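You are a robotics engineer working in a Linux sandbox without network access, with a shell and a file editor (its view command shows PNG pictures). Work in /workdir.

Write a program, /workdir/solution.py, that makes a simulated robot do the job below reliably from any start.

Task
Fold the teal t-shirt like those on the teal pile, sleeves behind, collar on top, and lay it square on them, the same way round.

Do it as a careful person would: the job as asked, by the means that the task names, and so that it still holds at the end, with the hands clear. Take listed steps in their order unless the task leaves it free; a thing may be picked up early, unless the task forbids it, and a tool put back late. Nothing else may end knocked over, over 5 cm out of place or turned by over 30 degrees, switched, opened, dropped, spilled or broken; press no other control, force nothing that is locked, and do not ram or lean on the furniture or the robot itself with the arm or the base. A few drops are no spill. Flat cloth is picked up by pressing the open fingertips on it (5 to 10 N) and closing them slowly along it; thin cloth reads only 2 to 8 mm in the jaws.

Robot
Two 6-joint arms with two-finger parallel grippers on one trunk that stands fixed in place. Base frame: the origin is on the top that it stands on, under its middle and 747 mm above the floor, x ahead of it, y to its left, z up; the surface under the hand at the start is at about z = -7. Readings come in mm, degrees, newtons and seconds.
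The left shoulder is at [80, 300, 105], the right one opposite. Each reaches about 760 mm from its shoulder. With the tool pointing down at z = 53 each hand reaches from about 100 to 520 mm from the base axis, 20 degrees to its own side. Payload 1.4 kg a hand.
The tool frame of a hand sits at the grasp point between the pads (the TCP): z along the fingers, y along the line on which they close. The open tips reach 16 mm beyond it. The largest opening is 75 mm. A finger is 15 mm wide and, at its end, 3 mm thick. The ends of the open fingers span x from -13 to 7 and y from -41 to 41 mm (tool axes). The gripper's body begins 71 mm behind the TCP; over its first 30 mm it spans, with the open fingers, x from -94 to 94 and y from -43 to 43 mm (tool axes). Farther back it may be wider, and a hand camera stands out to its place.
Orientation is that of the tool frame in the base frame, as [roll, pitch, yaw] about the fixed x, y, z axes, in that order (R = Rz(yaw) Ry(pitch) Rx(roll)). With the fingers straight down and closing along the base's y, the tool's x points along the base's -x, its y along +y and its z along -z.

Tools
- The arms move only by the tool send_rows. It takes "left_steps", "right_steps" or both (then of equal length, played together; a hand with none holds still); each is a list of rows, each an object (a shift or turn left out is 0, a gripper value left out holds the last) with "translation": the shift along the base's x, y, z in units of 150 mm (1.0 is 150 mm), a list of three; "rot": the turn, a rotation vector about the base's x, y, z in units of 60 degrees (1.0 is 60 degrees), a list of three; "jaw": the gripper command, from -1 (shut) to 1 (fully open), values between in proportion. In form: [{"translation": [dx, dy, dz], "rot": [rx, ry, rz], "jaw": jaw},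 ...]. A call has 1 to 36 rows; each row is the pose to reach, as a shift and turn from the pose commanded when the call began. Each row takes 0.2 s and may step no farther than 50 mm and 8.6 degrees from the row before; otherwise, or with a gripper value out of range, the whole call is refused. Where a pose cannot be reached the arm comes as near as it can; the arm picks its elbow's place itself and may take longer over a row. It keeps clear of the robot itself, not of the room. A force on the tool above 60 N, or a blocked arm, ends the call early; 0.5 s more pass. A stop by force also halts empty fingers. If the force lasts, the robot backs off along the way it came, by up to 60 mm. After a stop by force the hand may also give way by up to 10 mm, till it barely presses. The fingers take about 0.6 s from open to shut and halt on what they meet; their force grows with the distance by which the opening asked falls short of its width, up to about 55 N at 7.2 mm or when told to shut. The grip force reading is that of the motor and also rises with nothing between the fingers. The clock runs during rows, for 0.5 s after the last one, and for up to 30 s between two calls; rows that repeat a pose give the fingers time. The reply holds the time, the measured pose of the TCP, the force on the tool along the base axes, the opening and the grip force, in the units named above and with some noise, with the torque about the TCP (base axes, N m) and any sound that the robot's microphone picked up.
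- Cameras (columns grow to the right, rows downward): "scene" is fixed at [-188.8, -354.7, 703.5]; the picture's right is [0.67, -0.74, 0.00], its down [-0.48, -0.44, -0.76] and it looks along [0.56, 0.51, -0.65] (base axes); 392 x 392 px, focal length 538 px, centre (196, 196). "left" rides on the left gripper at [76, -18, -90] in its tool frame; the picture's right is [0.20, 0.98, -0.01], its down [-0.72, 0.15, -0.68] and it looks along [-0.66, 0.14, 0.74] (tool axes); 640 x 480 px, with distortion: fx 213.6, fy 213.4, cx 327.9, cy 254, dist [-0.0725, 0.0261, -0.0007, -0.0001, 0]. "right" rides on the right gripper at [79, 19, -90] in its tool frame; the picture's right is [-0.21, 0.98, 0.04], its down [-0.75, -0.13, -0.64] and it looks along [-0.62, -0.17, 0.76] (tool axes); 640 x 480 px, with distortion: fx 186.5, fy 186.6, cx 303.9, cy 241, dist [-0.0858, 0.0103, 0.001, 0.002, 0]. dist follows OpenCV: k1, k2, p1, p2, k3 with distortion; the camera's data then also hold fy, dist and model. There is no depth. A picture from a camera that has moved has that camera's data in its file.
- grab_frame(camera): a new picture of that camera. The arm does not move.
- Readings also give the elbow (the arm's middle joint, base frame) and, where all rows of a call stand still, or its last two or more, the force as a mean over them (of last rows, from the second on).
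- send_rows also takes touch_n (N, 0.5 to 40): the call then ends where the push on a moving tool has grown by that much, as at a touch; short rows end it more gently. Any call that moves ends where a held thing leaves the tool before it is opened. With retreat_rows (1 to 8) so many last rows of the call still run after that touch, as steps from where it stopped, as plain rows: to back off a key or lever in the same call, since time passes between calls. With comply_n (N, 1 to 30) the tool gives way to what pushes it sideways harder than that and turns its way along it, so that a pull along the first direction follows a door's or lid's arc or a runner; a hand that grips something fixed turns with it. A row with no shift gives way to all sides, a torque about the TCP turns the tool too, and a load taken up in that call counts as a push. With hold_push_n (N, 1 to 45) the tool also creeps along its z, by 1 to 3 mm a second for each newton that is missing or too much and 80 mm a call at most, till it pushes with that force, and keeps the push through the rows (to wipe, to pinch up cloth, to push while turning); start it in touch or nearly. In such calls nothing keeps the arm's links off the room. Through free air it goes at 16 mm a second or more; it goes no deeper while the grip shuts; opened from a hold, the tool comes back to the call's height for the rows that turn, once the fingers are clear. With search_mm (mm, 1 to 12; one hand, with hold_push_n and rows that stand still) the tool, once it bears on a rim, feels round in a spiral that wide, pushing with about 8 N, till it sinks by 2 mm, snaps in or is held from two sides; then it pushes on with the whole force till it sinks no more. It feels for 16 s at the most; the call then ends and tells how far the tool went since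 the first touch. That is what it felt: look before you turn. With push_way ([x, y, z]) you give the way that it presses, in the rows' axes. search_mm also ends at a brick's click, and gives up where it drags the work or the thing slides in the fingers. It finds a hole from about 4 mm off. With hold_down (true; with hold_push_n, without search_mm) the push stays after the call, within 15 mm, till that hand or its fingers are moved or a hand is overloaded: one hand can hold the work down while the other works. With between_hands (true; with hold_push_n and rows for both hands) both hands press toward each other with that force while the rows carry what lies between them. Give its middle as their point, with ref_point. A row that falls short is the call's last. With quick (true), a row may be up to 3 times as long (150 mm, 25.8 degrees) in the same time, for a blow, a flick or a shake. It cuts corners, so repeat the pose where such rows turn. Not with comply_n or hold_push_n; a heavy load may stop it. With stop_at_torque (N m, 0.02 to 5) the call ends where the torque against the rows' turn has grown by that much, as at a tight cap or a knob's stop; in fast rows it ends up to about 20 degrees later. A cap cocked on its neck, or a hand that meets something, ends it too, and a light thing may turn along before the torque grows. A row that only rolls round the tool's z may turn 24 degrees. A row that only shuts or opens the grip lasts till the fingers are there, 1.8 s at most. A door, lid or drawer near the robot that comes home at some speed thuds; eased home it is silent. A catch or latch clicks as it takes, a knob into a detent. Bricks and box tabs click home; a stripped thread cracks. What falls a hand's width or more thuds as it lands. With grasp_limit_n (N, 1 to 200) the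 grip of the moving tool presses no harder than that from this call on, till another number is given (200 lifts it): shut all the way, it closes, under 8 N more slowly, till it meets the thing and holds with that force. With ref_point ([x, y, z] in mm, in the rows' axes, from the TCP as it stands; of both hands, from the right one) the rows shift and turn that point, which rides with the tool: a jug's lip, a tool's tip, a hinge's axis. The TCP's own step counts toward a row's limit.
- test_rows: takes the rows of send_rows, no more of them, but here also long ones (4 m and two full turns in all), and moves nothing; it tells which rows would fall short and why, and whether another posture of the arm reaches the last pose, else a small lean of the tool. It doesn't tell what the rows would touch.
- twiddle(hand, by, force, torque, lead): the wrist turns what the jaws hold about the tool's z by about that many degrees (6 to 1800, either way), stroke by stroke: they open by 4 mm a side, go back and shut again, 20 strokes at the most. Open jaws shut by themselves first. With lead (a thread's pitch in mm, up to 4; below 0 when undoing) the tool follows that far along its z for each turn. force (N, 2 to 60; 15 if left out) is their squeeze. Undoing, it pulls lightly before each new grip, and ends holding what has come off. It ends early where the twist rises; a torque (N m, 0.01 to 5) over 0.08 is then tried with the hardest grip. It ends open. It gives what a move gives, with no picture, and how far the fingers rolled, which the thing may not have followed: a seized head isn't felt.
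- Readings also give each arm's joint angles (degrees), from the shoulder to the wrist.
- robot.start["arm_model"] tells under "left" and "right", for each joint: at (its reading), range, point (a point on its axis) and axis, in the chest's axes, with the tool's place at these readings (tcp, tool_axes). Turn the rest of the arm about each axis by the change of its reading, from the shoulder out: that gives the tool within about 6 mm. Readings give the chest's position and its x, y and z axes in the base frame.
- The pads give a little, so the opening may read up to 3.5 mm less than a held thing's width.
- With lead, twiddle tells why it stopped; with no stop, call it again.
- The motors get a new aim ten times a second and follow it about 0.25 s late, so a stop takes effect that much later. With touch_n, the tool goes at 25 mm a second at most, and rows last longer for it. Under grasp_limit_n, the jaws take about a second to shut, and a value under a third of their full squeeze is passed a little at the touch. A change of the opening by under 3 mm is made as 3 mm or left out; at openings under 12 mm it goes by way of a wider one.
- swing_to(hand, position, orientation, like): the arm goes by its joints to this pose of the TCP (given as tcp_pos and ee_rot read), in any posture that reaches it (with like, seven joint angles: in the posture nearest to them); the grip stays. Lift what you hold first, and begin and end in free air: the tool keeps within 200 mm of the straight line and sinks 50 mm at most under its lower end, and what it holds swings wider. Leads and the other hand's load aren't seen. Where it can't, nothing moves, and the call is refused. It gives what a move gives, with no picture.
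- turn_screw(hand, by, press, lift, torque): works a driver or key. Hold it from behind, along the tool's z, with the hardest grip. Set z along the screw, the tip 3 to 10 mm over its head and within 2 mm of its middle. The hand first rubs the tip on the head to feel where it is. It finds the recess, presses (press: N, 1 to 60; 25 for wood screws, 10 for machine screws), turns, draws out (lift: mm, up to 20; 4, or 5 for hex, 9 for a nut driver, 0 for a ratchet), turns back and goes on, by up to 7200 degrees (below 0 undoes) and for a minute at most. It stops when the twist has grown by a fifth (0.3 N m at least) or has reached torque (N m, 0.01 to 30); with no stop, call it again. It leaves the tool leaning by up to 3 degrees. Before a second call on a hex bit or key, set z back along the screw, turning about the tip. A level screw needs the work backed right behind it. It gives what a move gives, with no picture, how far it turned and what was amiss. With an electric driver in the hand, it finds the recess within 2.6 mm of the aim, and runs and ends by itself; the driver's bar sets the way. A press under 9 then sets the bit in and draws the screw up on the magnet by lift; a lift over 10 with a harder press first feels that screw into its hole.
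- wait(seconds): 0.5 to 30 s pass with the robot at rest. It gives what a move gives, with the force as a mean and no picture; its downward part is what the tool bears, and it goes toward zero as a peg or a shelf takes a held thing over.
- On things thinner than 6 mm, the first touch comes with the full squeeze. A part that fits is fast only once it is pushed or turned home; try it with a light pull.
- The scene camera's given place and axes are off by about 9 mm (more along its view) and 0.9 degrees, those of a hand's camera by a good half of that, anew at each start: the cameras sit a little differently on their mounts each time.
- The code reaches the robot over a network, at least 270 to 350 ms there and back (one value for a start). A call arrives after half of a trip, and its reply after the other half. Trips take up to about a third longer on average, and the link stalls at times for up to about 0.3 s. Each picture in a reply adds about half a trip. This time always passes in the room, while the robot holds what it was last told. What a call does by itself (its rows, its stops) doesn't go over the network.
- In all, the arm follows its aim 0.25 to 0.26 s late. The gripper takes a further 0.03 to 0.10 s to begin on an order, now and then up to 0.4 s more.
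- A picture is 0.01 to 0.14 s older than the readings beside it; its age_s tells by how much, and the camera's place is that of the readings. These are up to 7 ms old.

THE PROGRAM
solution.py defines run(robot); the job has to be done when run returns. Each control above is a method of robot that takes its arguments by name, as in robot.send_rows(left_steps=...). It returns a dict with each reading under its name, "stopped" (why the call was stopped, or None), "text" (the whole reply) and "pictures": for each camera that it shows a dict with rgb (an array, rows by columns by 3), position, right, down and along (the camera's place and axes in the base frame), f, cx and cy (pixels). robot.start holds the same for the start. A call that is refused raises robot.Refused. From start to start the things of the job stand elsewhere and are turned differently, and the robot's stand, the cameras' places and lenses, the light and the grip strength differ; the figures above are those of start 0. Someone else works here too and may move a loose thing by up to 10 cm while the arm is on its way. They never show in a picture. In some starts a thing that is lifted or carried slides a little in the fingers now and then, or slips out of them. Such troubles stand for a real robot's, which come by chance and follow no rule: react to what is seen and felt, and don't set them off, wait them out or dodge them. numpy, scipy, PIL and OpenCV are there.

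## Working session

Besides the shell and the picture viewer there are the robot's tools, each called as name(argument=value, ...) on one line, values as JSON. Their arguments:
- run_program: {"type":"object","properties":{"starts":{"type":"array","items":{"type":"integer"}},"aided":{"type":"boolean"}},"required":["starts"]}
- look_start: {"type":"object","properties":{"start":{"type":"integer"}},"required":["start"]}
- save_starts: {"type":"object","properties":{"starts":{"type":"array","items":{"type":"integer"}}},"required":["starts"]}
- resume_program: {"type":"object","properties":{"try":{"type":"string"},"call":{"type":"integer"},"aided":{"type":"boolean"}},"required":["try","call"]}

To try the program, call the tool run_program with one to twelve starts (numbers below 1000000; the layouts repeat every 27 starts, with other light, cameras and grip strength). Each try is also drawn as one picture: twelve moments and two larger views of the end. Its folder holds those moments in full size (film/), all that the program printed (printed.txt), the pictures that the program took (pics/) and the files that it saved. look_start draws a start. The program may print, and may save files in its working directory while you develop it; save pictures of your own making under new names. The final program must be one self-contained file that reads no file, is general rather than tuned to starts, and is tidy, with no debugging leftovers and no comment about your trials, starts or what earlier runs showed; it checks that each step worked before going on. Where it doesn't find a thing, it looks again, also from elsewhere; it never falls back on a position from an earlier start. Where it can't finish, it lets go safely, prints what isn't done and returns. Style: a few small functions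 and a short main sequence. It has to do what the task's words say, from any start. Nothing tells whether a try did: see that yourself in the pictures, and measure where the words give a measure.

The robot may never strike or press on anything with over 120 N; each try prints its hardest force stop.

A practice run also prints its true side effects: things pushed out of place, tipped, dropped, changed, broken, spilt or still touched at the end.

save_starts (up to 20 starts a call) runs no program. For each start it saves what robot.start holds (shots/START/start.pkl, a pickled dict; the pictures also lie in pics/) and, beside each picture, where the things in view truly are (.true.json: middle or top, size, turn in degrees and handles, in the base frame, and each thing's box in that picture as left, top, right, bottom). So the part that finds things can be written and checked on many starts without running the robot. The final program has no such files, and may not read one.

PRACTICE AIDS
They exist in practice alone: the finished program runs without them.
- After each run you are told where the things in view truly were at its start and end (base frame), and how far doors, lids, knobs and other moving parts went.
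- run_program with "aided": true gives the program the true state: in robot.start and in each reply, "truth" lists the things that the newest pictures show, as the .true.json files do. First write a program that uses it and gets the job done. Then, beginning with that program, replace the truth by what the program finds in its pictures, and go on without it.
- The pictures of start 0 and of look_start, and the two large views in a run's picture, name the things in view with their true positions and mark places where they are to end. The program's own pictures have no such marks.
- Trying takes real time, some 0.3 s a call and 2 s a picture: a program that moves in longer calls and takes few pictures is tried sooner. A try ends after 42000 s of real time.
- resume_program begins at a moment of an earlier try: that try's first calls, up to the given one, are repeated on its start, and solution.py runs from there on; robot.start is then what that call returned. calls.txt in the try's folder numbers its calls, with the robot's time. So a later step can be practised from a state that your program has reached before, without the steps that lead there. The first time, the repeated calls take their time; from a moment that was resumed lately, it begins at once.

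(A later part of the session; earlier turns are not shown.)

```bash
cd /workdir; ls; ls dev; ls runs 2>/dev/null | tail
```

```text
dev
pics
runs
shots
solution.py
start0
X.npy
a1.py
a2.py
a3.py
arm.py
c.py
cal.py
col.py
dbg.py
e.py
e13.py
ev.py
fake.py
fakemore.py
fk.sh
guard.py
key.py
kin.py
lib.py
m.png
m1.png
m2.png
mk.sh
mont.py
mot.py
nl.py
old
p.py
t1.py
t10.py
t11.py
t12.py
t13.py
t14.py
t15.py
t16.py
t17.py
t18.py
t19.py
t2.py
t20.py
t21.py
t22.py
t3.py
t30.py
t31.py
t32.py
t33.py
t34.py
t35.py
t36.py
t37.py
t4.py
t5.py
t6.py
t7.py
t8.py
t9.py
v1.py
v2.py
v3.py
v4.py
v5.py
var.py
vis.py
020_start11
020_start12
020_start13
020_start19
020_start23
020_start26
020_start3
020_start4
020_start7
020_start8
```

```bash
cd /workdir/dev; cat a1.py; cat a3.py
```

```text
"""Fold the teal t-shirt like those on the pile and lay it square on them (mm, degrees, newtons)."""
import re
from collections import namedtuple
from itertools import product

import cv2
import numpy as np
from scipy import ndimage
from scipy.optimize import least_squares, minimize
from scipy.spatial.transform import Rotation

# ---------------------------------------------------------------- the arms

HANDS = ('left', 'right')
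SIDE = {'left': 1, 'right': -1}
UP = np.array([0.0, 0.0, 1.0])
TIP = 14.0                                                  # from the TCP to where the fingers touch
LOWEST = np.tile([-143, -82, 36, -82, 8, -112], 2)          # joint ranges, less a margin
HIGHEST = np.tile([168, 112, 160, 82, 172, 112], 2)
PLAY = np.tile([0.3, 0.85, 1.0, 1.0, 1.05, 1.15], 2)        # how far friction holds each joint back
GAIN = np.tile([80, 80, 80, 10, 10, 10.0], 2)               # joint stiffness, N m a radian
LINKS = [(2, [20, 0, 105]), (1, [0, 0, 264]), (1, [-60, 0, 245]),       # each joint's axis and the link after it
         (1, [0, 0, 73.9]), (0, [0, 0, 0]), (2, [44, 0, 166.3])]
HULL = [(1, [0, 0, 20], [10, 0, 232], 46), (2, [-46, -30, 23], [-46, 30, 23], 57),      # link, from, to, radius
        (2, [-55, 0, 24], [-64, 0, 253], 42), (3, [19, 0, -7], [-58, 0, 69], 42),
        (5, [0, 0, 0], [-20, 0, 100], 37), (5, [34, 0, 52], [130, 17, 66], 18), (5, [29, 0, 98], [30, 0, 160], 35)]
RADII = np.repeat([radius for *_, radius in HULL], 5)
STAND = np.vstack([np.linspace(a, b, 8) for a, b in [                   # balls round the mast and the arms' feet
    ([-25, 0, 0, 78], [-20, 0, 130, 32]), ([-20, 0, 130, 28], [-100, 0, 480, 40]),
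    ([65, 210, 20, 35], [65, 390, 20, 35]), ([65, -210, 20, 35], [65, -390, 20, 35]),
    ([60, 300, 0, 50], [75, 290, 110, 55]), ([60, -300, 0, 50], [75, -290, 110, 55])]])
HOME = np.array([-25, 10, 97, 80, 33, 58.0])                # out of the way, camera looking down
# A point so far ahead on the tool's axis, the line along which the jaws close, and the tool's tilt about that line.
Goal = namedtuple('Goal', 'place line tilt ahead', defaults=[0, TIP])


class Trouble(Exception):
    """A step did not work."""


def unit(v):
    return v / np.linalg.norm(v, axis=-1, keepdims=True)


def heading(degrees, rise=0):
    a, b = np.radians([degrees, rise])
    return np.array([np.cos(a) * np.cos(b), np.sin(a) * np.cos(b), np.sin(b)])


def bearing(way):
    return np.degrees(np.arctan2(way[1], way[0]))


def wrapped(degrees):
    return (degrees + 180) % 360 - 180


def turned(vectors):
    return Rotation.from_rotvec(vectors, degrees=True).as_matrix()


def foot(hand):
    return np.array([60.0, 300.0 * SIDE[hand], 0.0])


def joints(hands):
    return np.repeat([hand in hands for hand in HANDS], 6)


def lifted(goals, mm):
    return {hand: goal._replace(place=goal.place + mm * UP) for hand, goal in goals.items()}


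def apart(a, b):
    return np.sqrt(abs((a * a).sum(-1)[..., None] + (b * b).sum(-1)[..., None, :] - 2 * a @ np.swapaxes(b, -1, -2)))


def crowding(balls):
    """By how much each ball is too near the other arm, the robot's stand, its own upper arm or the table."""
    room = [(apart(balls['left'], balls['right']) - RADII).min(-1) - RADII]
    for b in balls.values():
        room += [(apart(b[:, 5:], STAND[:, :3]) - STAND[:, 3]).min(-1) - RADII[5:],
                 apart(b[:, 25:], b[:, :5]).min(-1) - RADII[0] - RADII[25:], b[:, :30, 2] - RADII[:30] + 25]
    return np.maximum(35 - np.hstack(room), 0)


class Model:
    """The arms' geometry. Each has errors: of its six joints, its foot's place, its camera's place and turn."""

    def __init__(self, errors=np.zeros((2, 15)), pile=np.zeros((1, 3))):
        self.errors, self.pile = dict(zip(HANDS, errors)), pile

    def minding(self, pile):
        return Model(self.errors.values(), np.array([pile.at(*spot) for spot in product((30, 105, 180), (-60, 0, 60))]))

    def chain(self, hand, Q):
        """A hand's TCP and tool axes, and the balls that wrap its arm, at a posture or at rows of postures."""
        s, error = -SIDE[hand], self.errors[hand]
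        angles = (Q[..., joints([hand])] + error[:6] - [0, 0, 0, 0, 90, 0]) * [s, 1, 1, 1, s, s]
        place, axes, links = foot(hand) + error[6:9], np.eye(3), []
        for (axis, link), angle in zip(LINKS, np.moveaxis(angles, -1, 0)):
            axes = axes @ turned(np.multiply.outer(angle, np.eye(3)[axis]))
            links.append((place[..., None, :], np.swapaxes(axes * [1, s, 1], -1, -2)))
            place = place + axes @ link
        balls = [links[k][0] + np.linspace(a, b, 5) @ links[k][1] for k, a, b, _ in HULL]
        return place, axes, np.concatenate(balls, -2)

    def tip(self, hand, Q):
        tcp, axes, _ = self.chain(hand, Q)
        return tcp + TIP * axes[..., 2]

    def misfit(self, Q, goals, before):
        """Residuals of rows of both arms' joint angles; how the jaws slant counts most near the table."""
        parts, balls = [0.01 * (Q - before), 2 * (Q - np.clip(Q, LOWEST, HIGHEST))], {}
        ends = [goal.place for goal in goals.values()]
        cloth = np.vstack([np.linspace(ends[0], ends[-1], 6) - drop * UP for drop in (0, 50, 100, 150)])
        for hand in HANDS:
            tcp, axes, balls[hand] = self.chain(hand, Q)
            if hand in goals:
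                place, line, tilt, ahead = goals[hand]
                across, firm = unit(np.cross(line, UP)), 9 if ahead == TIP else 3
                slant = axes[:, 2:, 1] * np.sign(axes[0, :, 1] @ line + 1e-9) - line[2]
                parts += [tcp + ahead * axes[:, :, 2] - place, 4 * (axes[:, :, 2] - np.cross(line, across) - tilt * across),
                          firm * np.arctan(3 * (across @ axes[:, :, 1:] - [0, tilt])), np.interp(place[2] + ahead, (85, 165), (40, 2)) * slant]
                parts.append(0.3 * np.maximum(RADII[10:30] + 55 - apart(balls[hand][:, 10:30], cloth).min(-1), 0))
                parts.append(0.3 * np.maximum(RADII[10:30] + 60 - apart(balls[hand][:, 10:30], self.pile).min(-1), 0))
        return np.hstack(parts + [0.3 * crowding(balls)])

    def posture(self, goals, before, rounds=12):
        """Joint angles of both arms, near those before, that meet the goals best, and their cost."""
        free = np.eye(12)[joints(goals)]
        Q = before
        for _ in range(rounds):
            r = self.misfit(np.vstack([Q, Q + 0.05 * free]), goals, before)
            J = (r[1:] - r[0]) / 0.05
            steps = [np.linalg.solve(J @ J.T + damp * np.eye(len(J)), -J @ r[0]) for damp in (0.003, 0.03, 0.3, 3, 30)]
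            trials = Q + np.vstack(steps + [0.3 * steps[0], 0.3 * steps[2], 0 * steps[0]]) @ free
            costs = (self.misfit(trials, goals, before) ** 2).sum(1)
            Q = trials[costs.argmin()]
            if costs[-1] - costs.min() < 0.02:
                break
        return Q, costs.min()

    def best_posture(self, stations):
        """The posture at the first of the stations from which the arms get through all of them best, and the cost."""
        options = []
        for rolls in product((-80, 80), repeat=len(stations[0])):
            way = [self.posture(stations[0], first_guess(stations[0], rolls), 60)]
            for goals in stations[1:]:
                way.append(self.posture(goals, way[-1][0], 30))
            options.append((way[0][0], sum(cost for _, cost in way)))
        return min(options, key=lambda option: option[1])


def first_guess(goals, rolls):
    guess = {hand: HOME for hand in HANDS}
    for (hand, goal), roll in zip(goals.items(), rolls):
        way = goal.place - foot(hand)
        far = np.hypot(*way[:2]) / 500
        guess[hand] = [-SIDE[hand] * bearing(way), 70 * far - 30, 150 - 80 * far, 55, 90, roll]
    return np.hstack([guess[hand] for hand in HANDS])


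def strides(a, b, mm, degrees):
    """Into how many rows the way between two postures has to be cut."""
    need = 1
    for hand in HANDS:
        tcp, axes, _ = Model().chain(hand, np.linspace(a, b, 7))
        turns = Rotation.from_matrix(axes[1:] @ axes[:-1].transpose(0, 2, 1)).magnitude()
        need = max(need, 6 * np.linalg.norm(np.diff(tcp, axis=0), axis=1).max() / mm,
                   6 * np.degrees(turns.max()) / degrees)
    return int(np.ceil(need))


def as_steps(start, rows):
    """The arguments of send_rows for rows of twelve joint angles and two openings, short of half a turn."""
    steps, count = {}, len(rows)
    for hand, openings in zip(HANDS, rows[:, 12:].T):
        tcp, axes, _ = Model().chain(hand, np.vstack([start, rows[:, :12]]))
        turns = Rotation.from_matrix(axes[1:] @ axes[0].T).as_rotvec(degrees=True)
        count = min(count, np.cumprod(np.linalg.norm(turns, axis=1) < 165).sum())
        steps[hand] = [{'translation': shift.tolist(), 'rot': turn.tolist(), 'jaw': min(jaw / 37.5 - 1, 1)}
                       for shift, turn, jaw in zip((tcp[1:] - tcp[0]) / 150, turns / 60, openings.tolist())]
    return {hand + '_steps': steps[hand][:count] for hand in HANDS}


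class Arms:
    """Queues joint paths for both arms and plays them, making up for friction and sag."""

    def __init__(self, robot):
        self.robot, self.reading, self.model, self.queue = robot, robot.start, Model(), []
        self.jaws = {hand: self.gap(hand) for hand in HANDS}
        self.push = dict.fromkeys(HANDS, 0)
        self.aim, self.sent, self.slack = self.angles(), self.angles(), np.zeros(12)

    def angles(self):
        return np.hstack([np.delete(self.reading[hand + '_joint angles'], 2) for hand in HANDS])

    def gap(self, hand):
        return self.reading[hand + '_finger_gap']

    def lean(self):
        """The joint offsets that make the fingertips press down as hard as asked."""
        probes = self.aim + np.vstack([np.zeros(12), 0.1 * np.eye(12)])
        work = sum(self.model.tip(hand, probes)[:, 2] * newtons for hand, newtons in self.push.items()) / 1000
        return -np.degrees((work[1:] - work[0]) / np.radians(0.1) / GAIN)

    def step(self, Q, pace=40):
        for aim in np.linspace(self.aim, Q, strides(self.aim, Q, pace, 7) + 1)[1:]:
            self.slack = np.clip(self.slack + np.clip(2 * (aim - self.aim), -1, 1), -PLAY, PLAY)
            self.aim = aim
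            order = np.clip(aim + self.slack + self.lean(), LOWEST - 2.5, HIGHEST + 2.5)
            self.queue.append(np.r_[order, [self.jaws[hand] for hand in HANDS]])

    def grip(self, hands, opening):
        self.jaws.update(dict.fromkeys(hands, opening))
        self.step(self.aim)

    def press(self, hands, newtons):
        self.push.update(dict.fromkeys(hands, newtons))
        self.step(self.aim)

    def travel(self, Q):
        """To a posture through free air: both arms at once, or one after the other where that is safer."""
        def risk(stops):
            way = np.vstack([np.linspace(a, b, 16)[1:] for a, b in zip([self.aim] + stops, stops)])
            return np.sort(crowding({hand: self.model.chain(hand, way)[2] for hand in HANDS}).max(1))[-4:].sum()

        for stop in min([[Q]] + [[np.where(joints([hand]), Q, self.aim), Q] for hand in HANDS], key=risk):
            self.step(stop)

    def follow(self, stations, pace=25):
        """The fingertips go straight from station to station, so many mm a row."""
        here = {hand: Goal(self.model.tip(hand, self.aim), self.model.chain(hand, self.aim)[1][:, 1]) for hand in HANDS}
        for goals in stations:
            count = int(max(np.linalg.norm(goals[hand].place - here[hand].place) for hand in goals) / pace) + 1
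            for t in np.arange(1, count + 1) / count:
                between = {hand: Goal((1 - t) * here[hand].place + t * place,
                                      unit((1 - t) * here[hand].line * np.sign(here[hand].line @ line) + t * line), tilt)
                           for hand, (place, line, tilt, _) in goals.items()}
                self.step(self.model.posture(between, self.aim)[0], 1.3 * pace)
            here = goals

    def go(self, rest=0):
        """Plays the queue, then so many rows at rest. A row that falls short is passed over."""
        orders, self.queue = self.queue + self.queue[-1:] * rest, []
        while orders:
            cuts = [np.linspace(np.r_[a[:12], b[12:]], b, strides(a[:12], b[:12], 48, 8.3) + 1)[1:]
                    for a, b in zip([self.sent] + orders, orders)]
            rows = np.vstack(cuts)
            steps = as_steps(self.sent, rows[:36])
            self.reading, done = self.robot.send_rows(**steps), len(steps['left_steps'])
            self.sent = rows[done - 1, :12]
            if self.reading['stopped']:
                self.aim = self.sent = self.angles()
                raise Trouble('a move was stopped: ' + self.reading['stopped'])
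            short = re.search(r'out of reach.*?row (\d+)', self.reading['text'])
            if short:
                self.sent, done = self.angles() + self.slack + self.lean(), max(int(short[1]), len(cuts[0]))
            orders = list(rows[done:])

    def settle(self, rest=1):
        """Comes to rest and takes what the arms then lack into account from here on."""
        self.go(rest)
        self.sent = self.angles() + self.slack


# ---------------------------------------------------------------- the job

V = dict(drag=45, H=240, gap1=40, gap2=48, F2=8, t2=0, uc=42, uf=22, loop=12, over=18, z0=310, lean=35, dc=4, df=12, tilt1=0.2, tilt2=0.25, longer=6, pin=20, pat=5, patgap=30)


def by_waist(shirt, fold, back, up, taut=8, lean=0):
    """Goals for hands that hold the shirt's two sides at the half fold, so far back toward the collar and up."""
    return {hand: Goal(shirt.at(fold - back, SIDE[hand] * (140 * shirt.size + taut), up), heading(shirt.angle, lean), V['tilt1'] * SIDE[hand])
            for hand in HANDS}


def by_ridge(piece, side, out, up, lean=0, more=0):
    """Goals for hands that hold both ends of a side fold, so far out from the piece's middle line and up."""
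    ends = [(V['uc'] - V['t2'], out), (piece.length - V['uf'] + V['t2'], out + more)][::-side]
    return {hand: Goal(piece.at(down, side * out, up), heading(piece.angle - side * 90, lean), V['tilt2'] * SIDE[hand])
            for hand, (down, out) in zip(HANDS, ends)}


def halving(shirt, half):
    """The stations of the half fold: pinch, lift, lay, leave."""
    fold, H, drag = half.length - 3, V['H'], V['drag']
    return ([by_waist(shirt, fold, 0, 0, 0)],
            [by_waist(shirt, fold, 5, 35, 4), by_waist(shirt, fold, 60, H), by_waist(half, fold, H - 20 + drag, H)],
            [by_waist(half, fold, 150 + drag, 160), by_waist(half, fold, 45 + drag, 50), by_waist(half, fold, 20, 16),
             by_waist(half, fold, 17, 9, 4)],
            [by_waist(half, fold, -10, 22, 4), by_waist(half, fold, -14, 95, 4)])


def laying(half, pile, side):
    """The stations of the side folds onto the pile: pinch, lift, reach over, come back, leave."""
    top = pile._replace(z=pile.z + pile.height, length=half.length)
    edge, take, lean, over = pile.width / 2 - 2, V['gap2'] / 2 + 3, V['lean'], V['over']
    ridge = edge + V['loop'] / 2
    hang, flap = ridge + 167 * half.size - take, 167 * half.size - edge - V['loop']
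    end, more = edge - take + V['dc'], V['df'] - V['dc']
    return ([by_ridge(half, side, ridge, 0)],
            [by_ridge(half, side, ridge - 6, 35), by_ridge(half, side, 20, 170, 15), by_ridge(top, side, edge, V['z0'], 45)],
            [by_ridge(top, side, flap - edge + 10, hang + 12, 45), by_ridge(top, side, -edge - over, hang - flap - over + 5, 50)],
            [by_ridge(top, side, -25 - over / 2, 100, 45), by_ridge(top, side, end - 42, 52, lean),
             by_ridge(top, side, end - 12, 28, lean, more), by_ridge(top, side, end, 15, lean, more)],
            [by_ridge(top, side, end + 32, 32, lean, more), by_ridge(top, side, end + 45, 75, lean, more)])


def outline_of(piece):
    return np.array([piece.at(min(down, piece.length), np.clip(side, -piece.width / 2, piece.width / 2))
                     for down, side in piece.size * CUT])


def reaches(goals):
    return np.array([np.hypot(*(goal.place - foot(hand))[:2]) for hand, goal in goals.items()])


def on_table(piece, shirt, pile):
    """Whether a piece stays on the part of the table that the shirt and the pile were seen to lie on."""
    known = np.vstack([outline_of(shirt), outline_of(pile), [shirt.at(*spot) for spot in product((50, 400), (-400, 400))]])
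    table = cv2.convexHull(known[:, :2].astype(np.float32))
    return min(cv2.pointPolygonTest(table, point[:2].tolist(), True) for point in outline_of(piece)) > -25


def half_places(shirt, pile, near, side):
    """For each of several turns, the free place for the half-folded shirt that is most easily reached."""
    def strain(half):
        stations = milestones(halving(shirt, half)) + laying(half, near, side)[0]
        return sum(((reaches(goals) - 400) ** 4).sum() for goals in stations)

    def free(half):
        swept = np.array([half.at(*spot) for spot in product((-60, 20, 100), range(-240, 241, 40))])
        gaps = [min(other.beyond(outline_of(half)).min(), half.beyond(outline_of(other)).min()) for other in (pile, near)]
        return min(*gaps, (apart(swept, STAND[:, :3]) - STAND[:, 3]).min() - 15) > 0 and on_table(half, shirt, pile)

    shape = shirt._replace(length=pile.length + V['longer'], height=12)
    for turn in range(0, 57, 14):
        places = [shape.moved(np.array([x, y, 0]), side * turn) for x, y in product(range(280, 560, 20), range(-300, 100, 20))]
        yield from sorted(filter(free, places), key=strain)[:1]


def plan(model, shirt, pile):
    """Where to lay the half-folded shirt, where to draw the pile, and which of their sides then faces the robot."""
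    side, options = V.get('side', 1 if pile.angle > -25 else -1), []
    angle = max(pile.angle, 70) if side > 0 else min(pile.angle, -44)
    spots = [pile.moved(np.array([x, y, 0]), angle) for y, x in product((190, 140), (420, 395, 370))]
    for near in spots + [pile]:
        if on_table(near, shirt, pile) and min(options, default=[np.inf])[0] > 300:
            options += [(model.minding(pile).best_posture(milestones(halving(shirt, half)))[1] + (half.angle - shirt.angle) ** 2 / 50
                         + model.minding(near).best_posture(milestones(laying(half, near, side)))[1], half, near, side)
                        for half in half_places(shirt, pile, near, side)]
    if not options:
        raise Trouble('there is no room to fold the t-shirt')
    return min(options)[1:]


def milestones(stations):
    return [lifted(stations[0][0], 80)] + 2 * stations[0] + [part[-1] for part in stations[1:-1]]


def pinch(arms, stations, opening, newtons, least):
    """Presses the open fingertips on the cloth and closes them slowly; a hand that got too little tries again."""
    arms.jaws = dict.fromkeys(HANDS, opening)
    arms.travel(arms.model.best_posture(milestones(stations))[0])
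    goals = stations[0][0]
    for more in range(3):
        arms.grip(goals, opening + 3 * more)
        for height, pace in ((35, 20), (16, 8)):
            arms.follow([lifted(goals, height)], pace)
            arms.settle()
        arms.follow([lifted(goals, 3)], 6)
        for part in (0.25, 0.5, 0.75, 1):
            arms.press(goals, part * (newtons + more))
        for jog, gap in enumerate(np.r_[np.linspace(opening, 13, opening // 8)[1:], 0]):
            arms.push.update(dict.fromkeys(goals, newtons + more + 0.5 * (1 - jog % 2)))
            arms.grip(goals, gap)
        arms.go(2)
        note(arms, 'shut')
        arms.push = dict.fromkeys(HANDS, 0)
        goals = {hand: goal for hand, goal in goals.items() if arms.gap(hand) < least}
        if not goals:
            return


def fold_in_half(arms, shirt, half):
    _, lift, lay, leave = stations = halving(shirt, half)
    pinch(arms, stations, V['gap1'], 5, 2.3)
    arms.follow(lift, 22)
    arms.go(3)
    note(arms, 'up', 1)
    arms.follow(lay, 20)
    arms.grip(HANDS, 25)
    arms.follow(leave)
    arms.go()


def lay_on_pile(arms, half, pile, side):
    _, lift, over, back, leave = stations = laying(half, pile, side)
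    pinch(arms, stations, V['gap2'], V['F2'], 5.2)
    arms.follow(lift, 22)
    arms.settle(2)
    note(arms, 'hang', 1)
    for goals in over:
        arms.follow([goals], 15)
        arms.settle()
        note(arms, 'over', 1)
    for part in (back[:2], back[2:]):
        arms.follow(part, 15)
        arms.settle()
        note(arms, 'laid', 1)
    arms.grip(HANDS, 28)
    arms.follow(leave)
    arms.go()


def draw_pile(arms, pile, near):
    """Slides the pile with the open fingertips pressed on its middle."""
    way, turn = near.middle() - pile.middle(), near.angle - pile.angle
    way, turn = way + 18 * unit(way + 1e-9 * heading(0)), turn + np.clip(turn, -5, 5)
    paths = [[{'left': Goal(pile.middle() + part * way + pile.height * UP, heading(pile.angle + part * turn + across))}
              for part in np.linspace(0, 1, 5)] for across in (0, 90)]
    (Q, _), path = min(((arms.model.best_posture([lifted(path[0], 70)] + path), path) for path in paths), key=lambda option: option[0][1])
    arms.travel(Q)
    arms.follow([lifted(path[0], 30)], 20)
    arms.settle()
    arms.follow(path[:1], 10)
    for newtons in (4, 8):
        arms.press(['left'], newtons)
    arms.follow(path[1:], 14)
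    arms.go(1)
    note(arms, 'slid')
    arms.press(['left'], 0)
    arms.follow([lifted(path[-1], 80)])
    arms.go()


def push_pile(arms, near, home):
    """Pushes the pile along an arc with the open fingertips against its lowest shirt."""
    way, turn = home.middle() - near.middle(), wrapped(home.angle - near.angle)
    chord, course = np.linalg.norm(way), bearing(way) - turn / 2
    behind = course + 180 + np.clip(55 * turn / chord, -45, 45)

    def station(part, clear=0):
        tips = []
        for aside in (-19, 19):
            radius = (abs(heading(behind + aside - near.angle)[:2] * 2 / [near.length, near.width]) ** 6).sum() ** (-1 / 6)
            tips.append((radius + clear) * heading(behind + aside + 1.15 * part * turn))
        gone = chord * part * np.sinc(part * turn / 360) / np.sinc(turn / 360) * heading(course + part * turn / 2)
        return {'left': Goal(near.middle() + gone + np.mean(tips, 0) + 9 * UP, unit(tips[0] - tips[1]), 0.25)}

    path = [station(part, -6) for part in np.linspace(0, 1, 7)]
    arms.travel(arms.model.best_posture([lifted(station(0, 35), 100)] + path[::3])[0])
    arms.follow([lifted(station(0, 35), 25)], 20)
    arms.settle()
    arms.follow([station(0, 35)], 7)
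    arms.follow(path, 12)
    arms.follow([station(1, 30), lifted(station(1, 40), 100)])
    arms.go()


def pat(arms, stack, side):
    """Presses the folds flat."""
    for out in (V['pin'] - stack.width / 2, 0, stack.width / 2 - 28):
        goals = by_ridge(stack, side, out, stack.height)
        arms.jaws = dict.fromkeys(HANDS, V['patgap'])
        arms.follow([lifted(goals, 55)])
        arms.follow([lifted(goals, -12)], 12)
        arms.press(HANDS, V['pat'])
        arms.go(1)
        note(arms, 'pressed')
        arms.push = dict.fromkeys(HANDS, 0)
        arms.follow([lifted(goals, 55)])
        arms.go()
        note(arms, 'patted', 1)


def run(robot):
    arms = Arms(robot)
    shirt, pile, pattern = survey(arms)
    half, near, side = plan(arms.model, shirt, pile)
    free = arms.model
    arms.model = free.minding(pile)
    tell('plan', shirt=shirt, pile=pile, near=near, half=half, side=side)
    fold_in_half(arms, shirt, half)
    half, sure = find_again(arms, half, pattern)
    tell('half', half=half, sure=100 * sure)
    if near != pile:
        draw_pile(arms, pile, near)
        near, sure = find_again(arms, near, pattern)
        near = near._replace(height=pile.height)
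    tell('near', near=near, sure=100 * sure)
    arms.model = free.minding(near)
    lay_on_pile(arms, half, near, side)
    note(arms, 'loose', 1)
    stack = near._replace(height=near.height + 16, length=half.length)
    pat(arms, stack, side)
    stack, sure = find_again(arms, stack, pattern)
    tell('end', stack=stack, sure=100 * sure)
    if near != pile:
        arms.model = free
        push_pile(arms, near, pile)
        tell('back', stack=find_again(arms, stack.moved(pile.middle(), pile.angle), pattern)[0])
```

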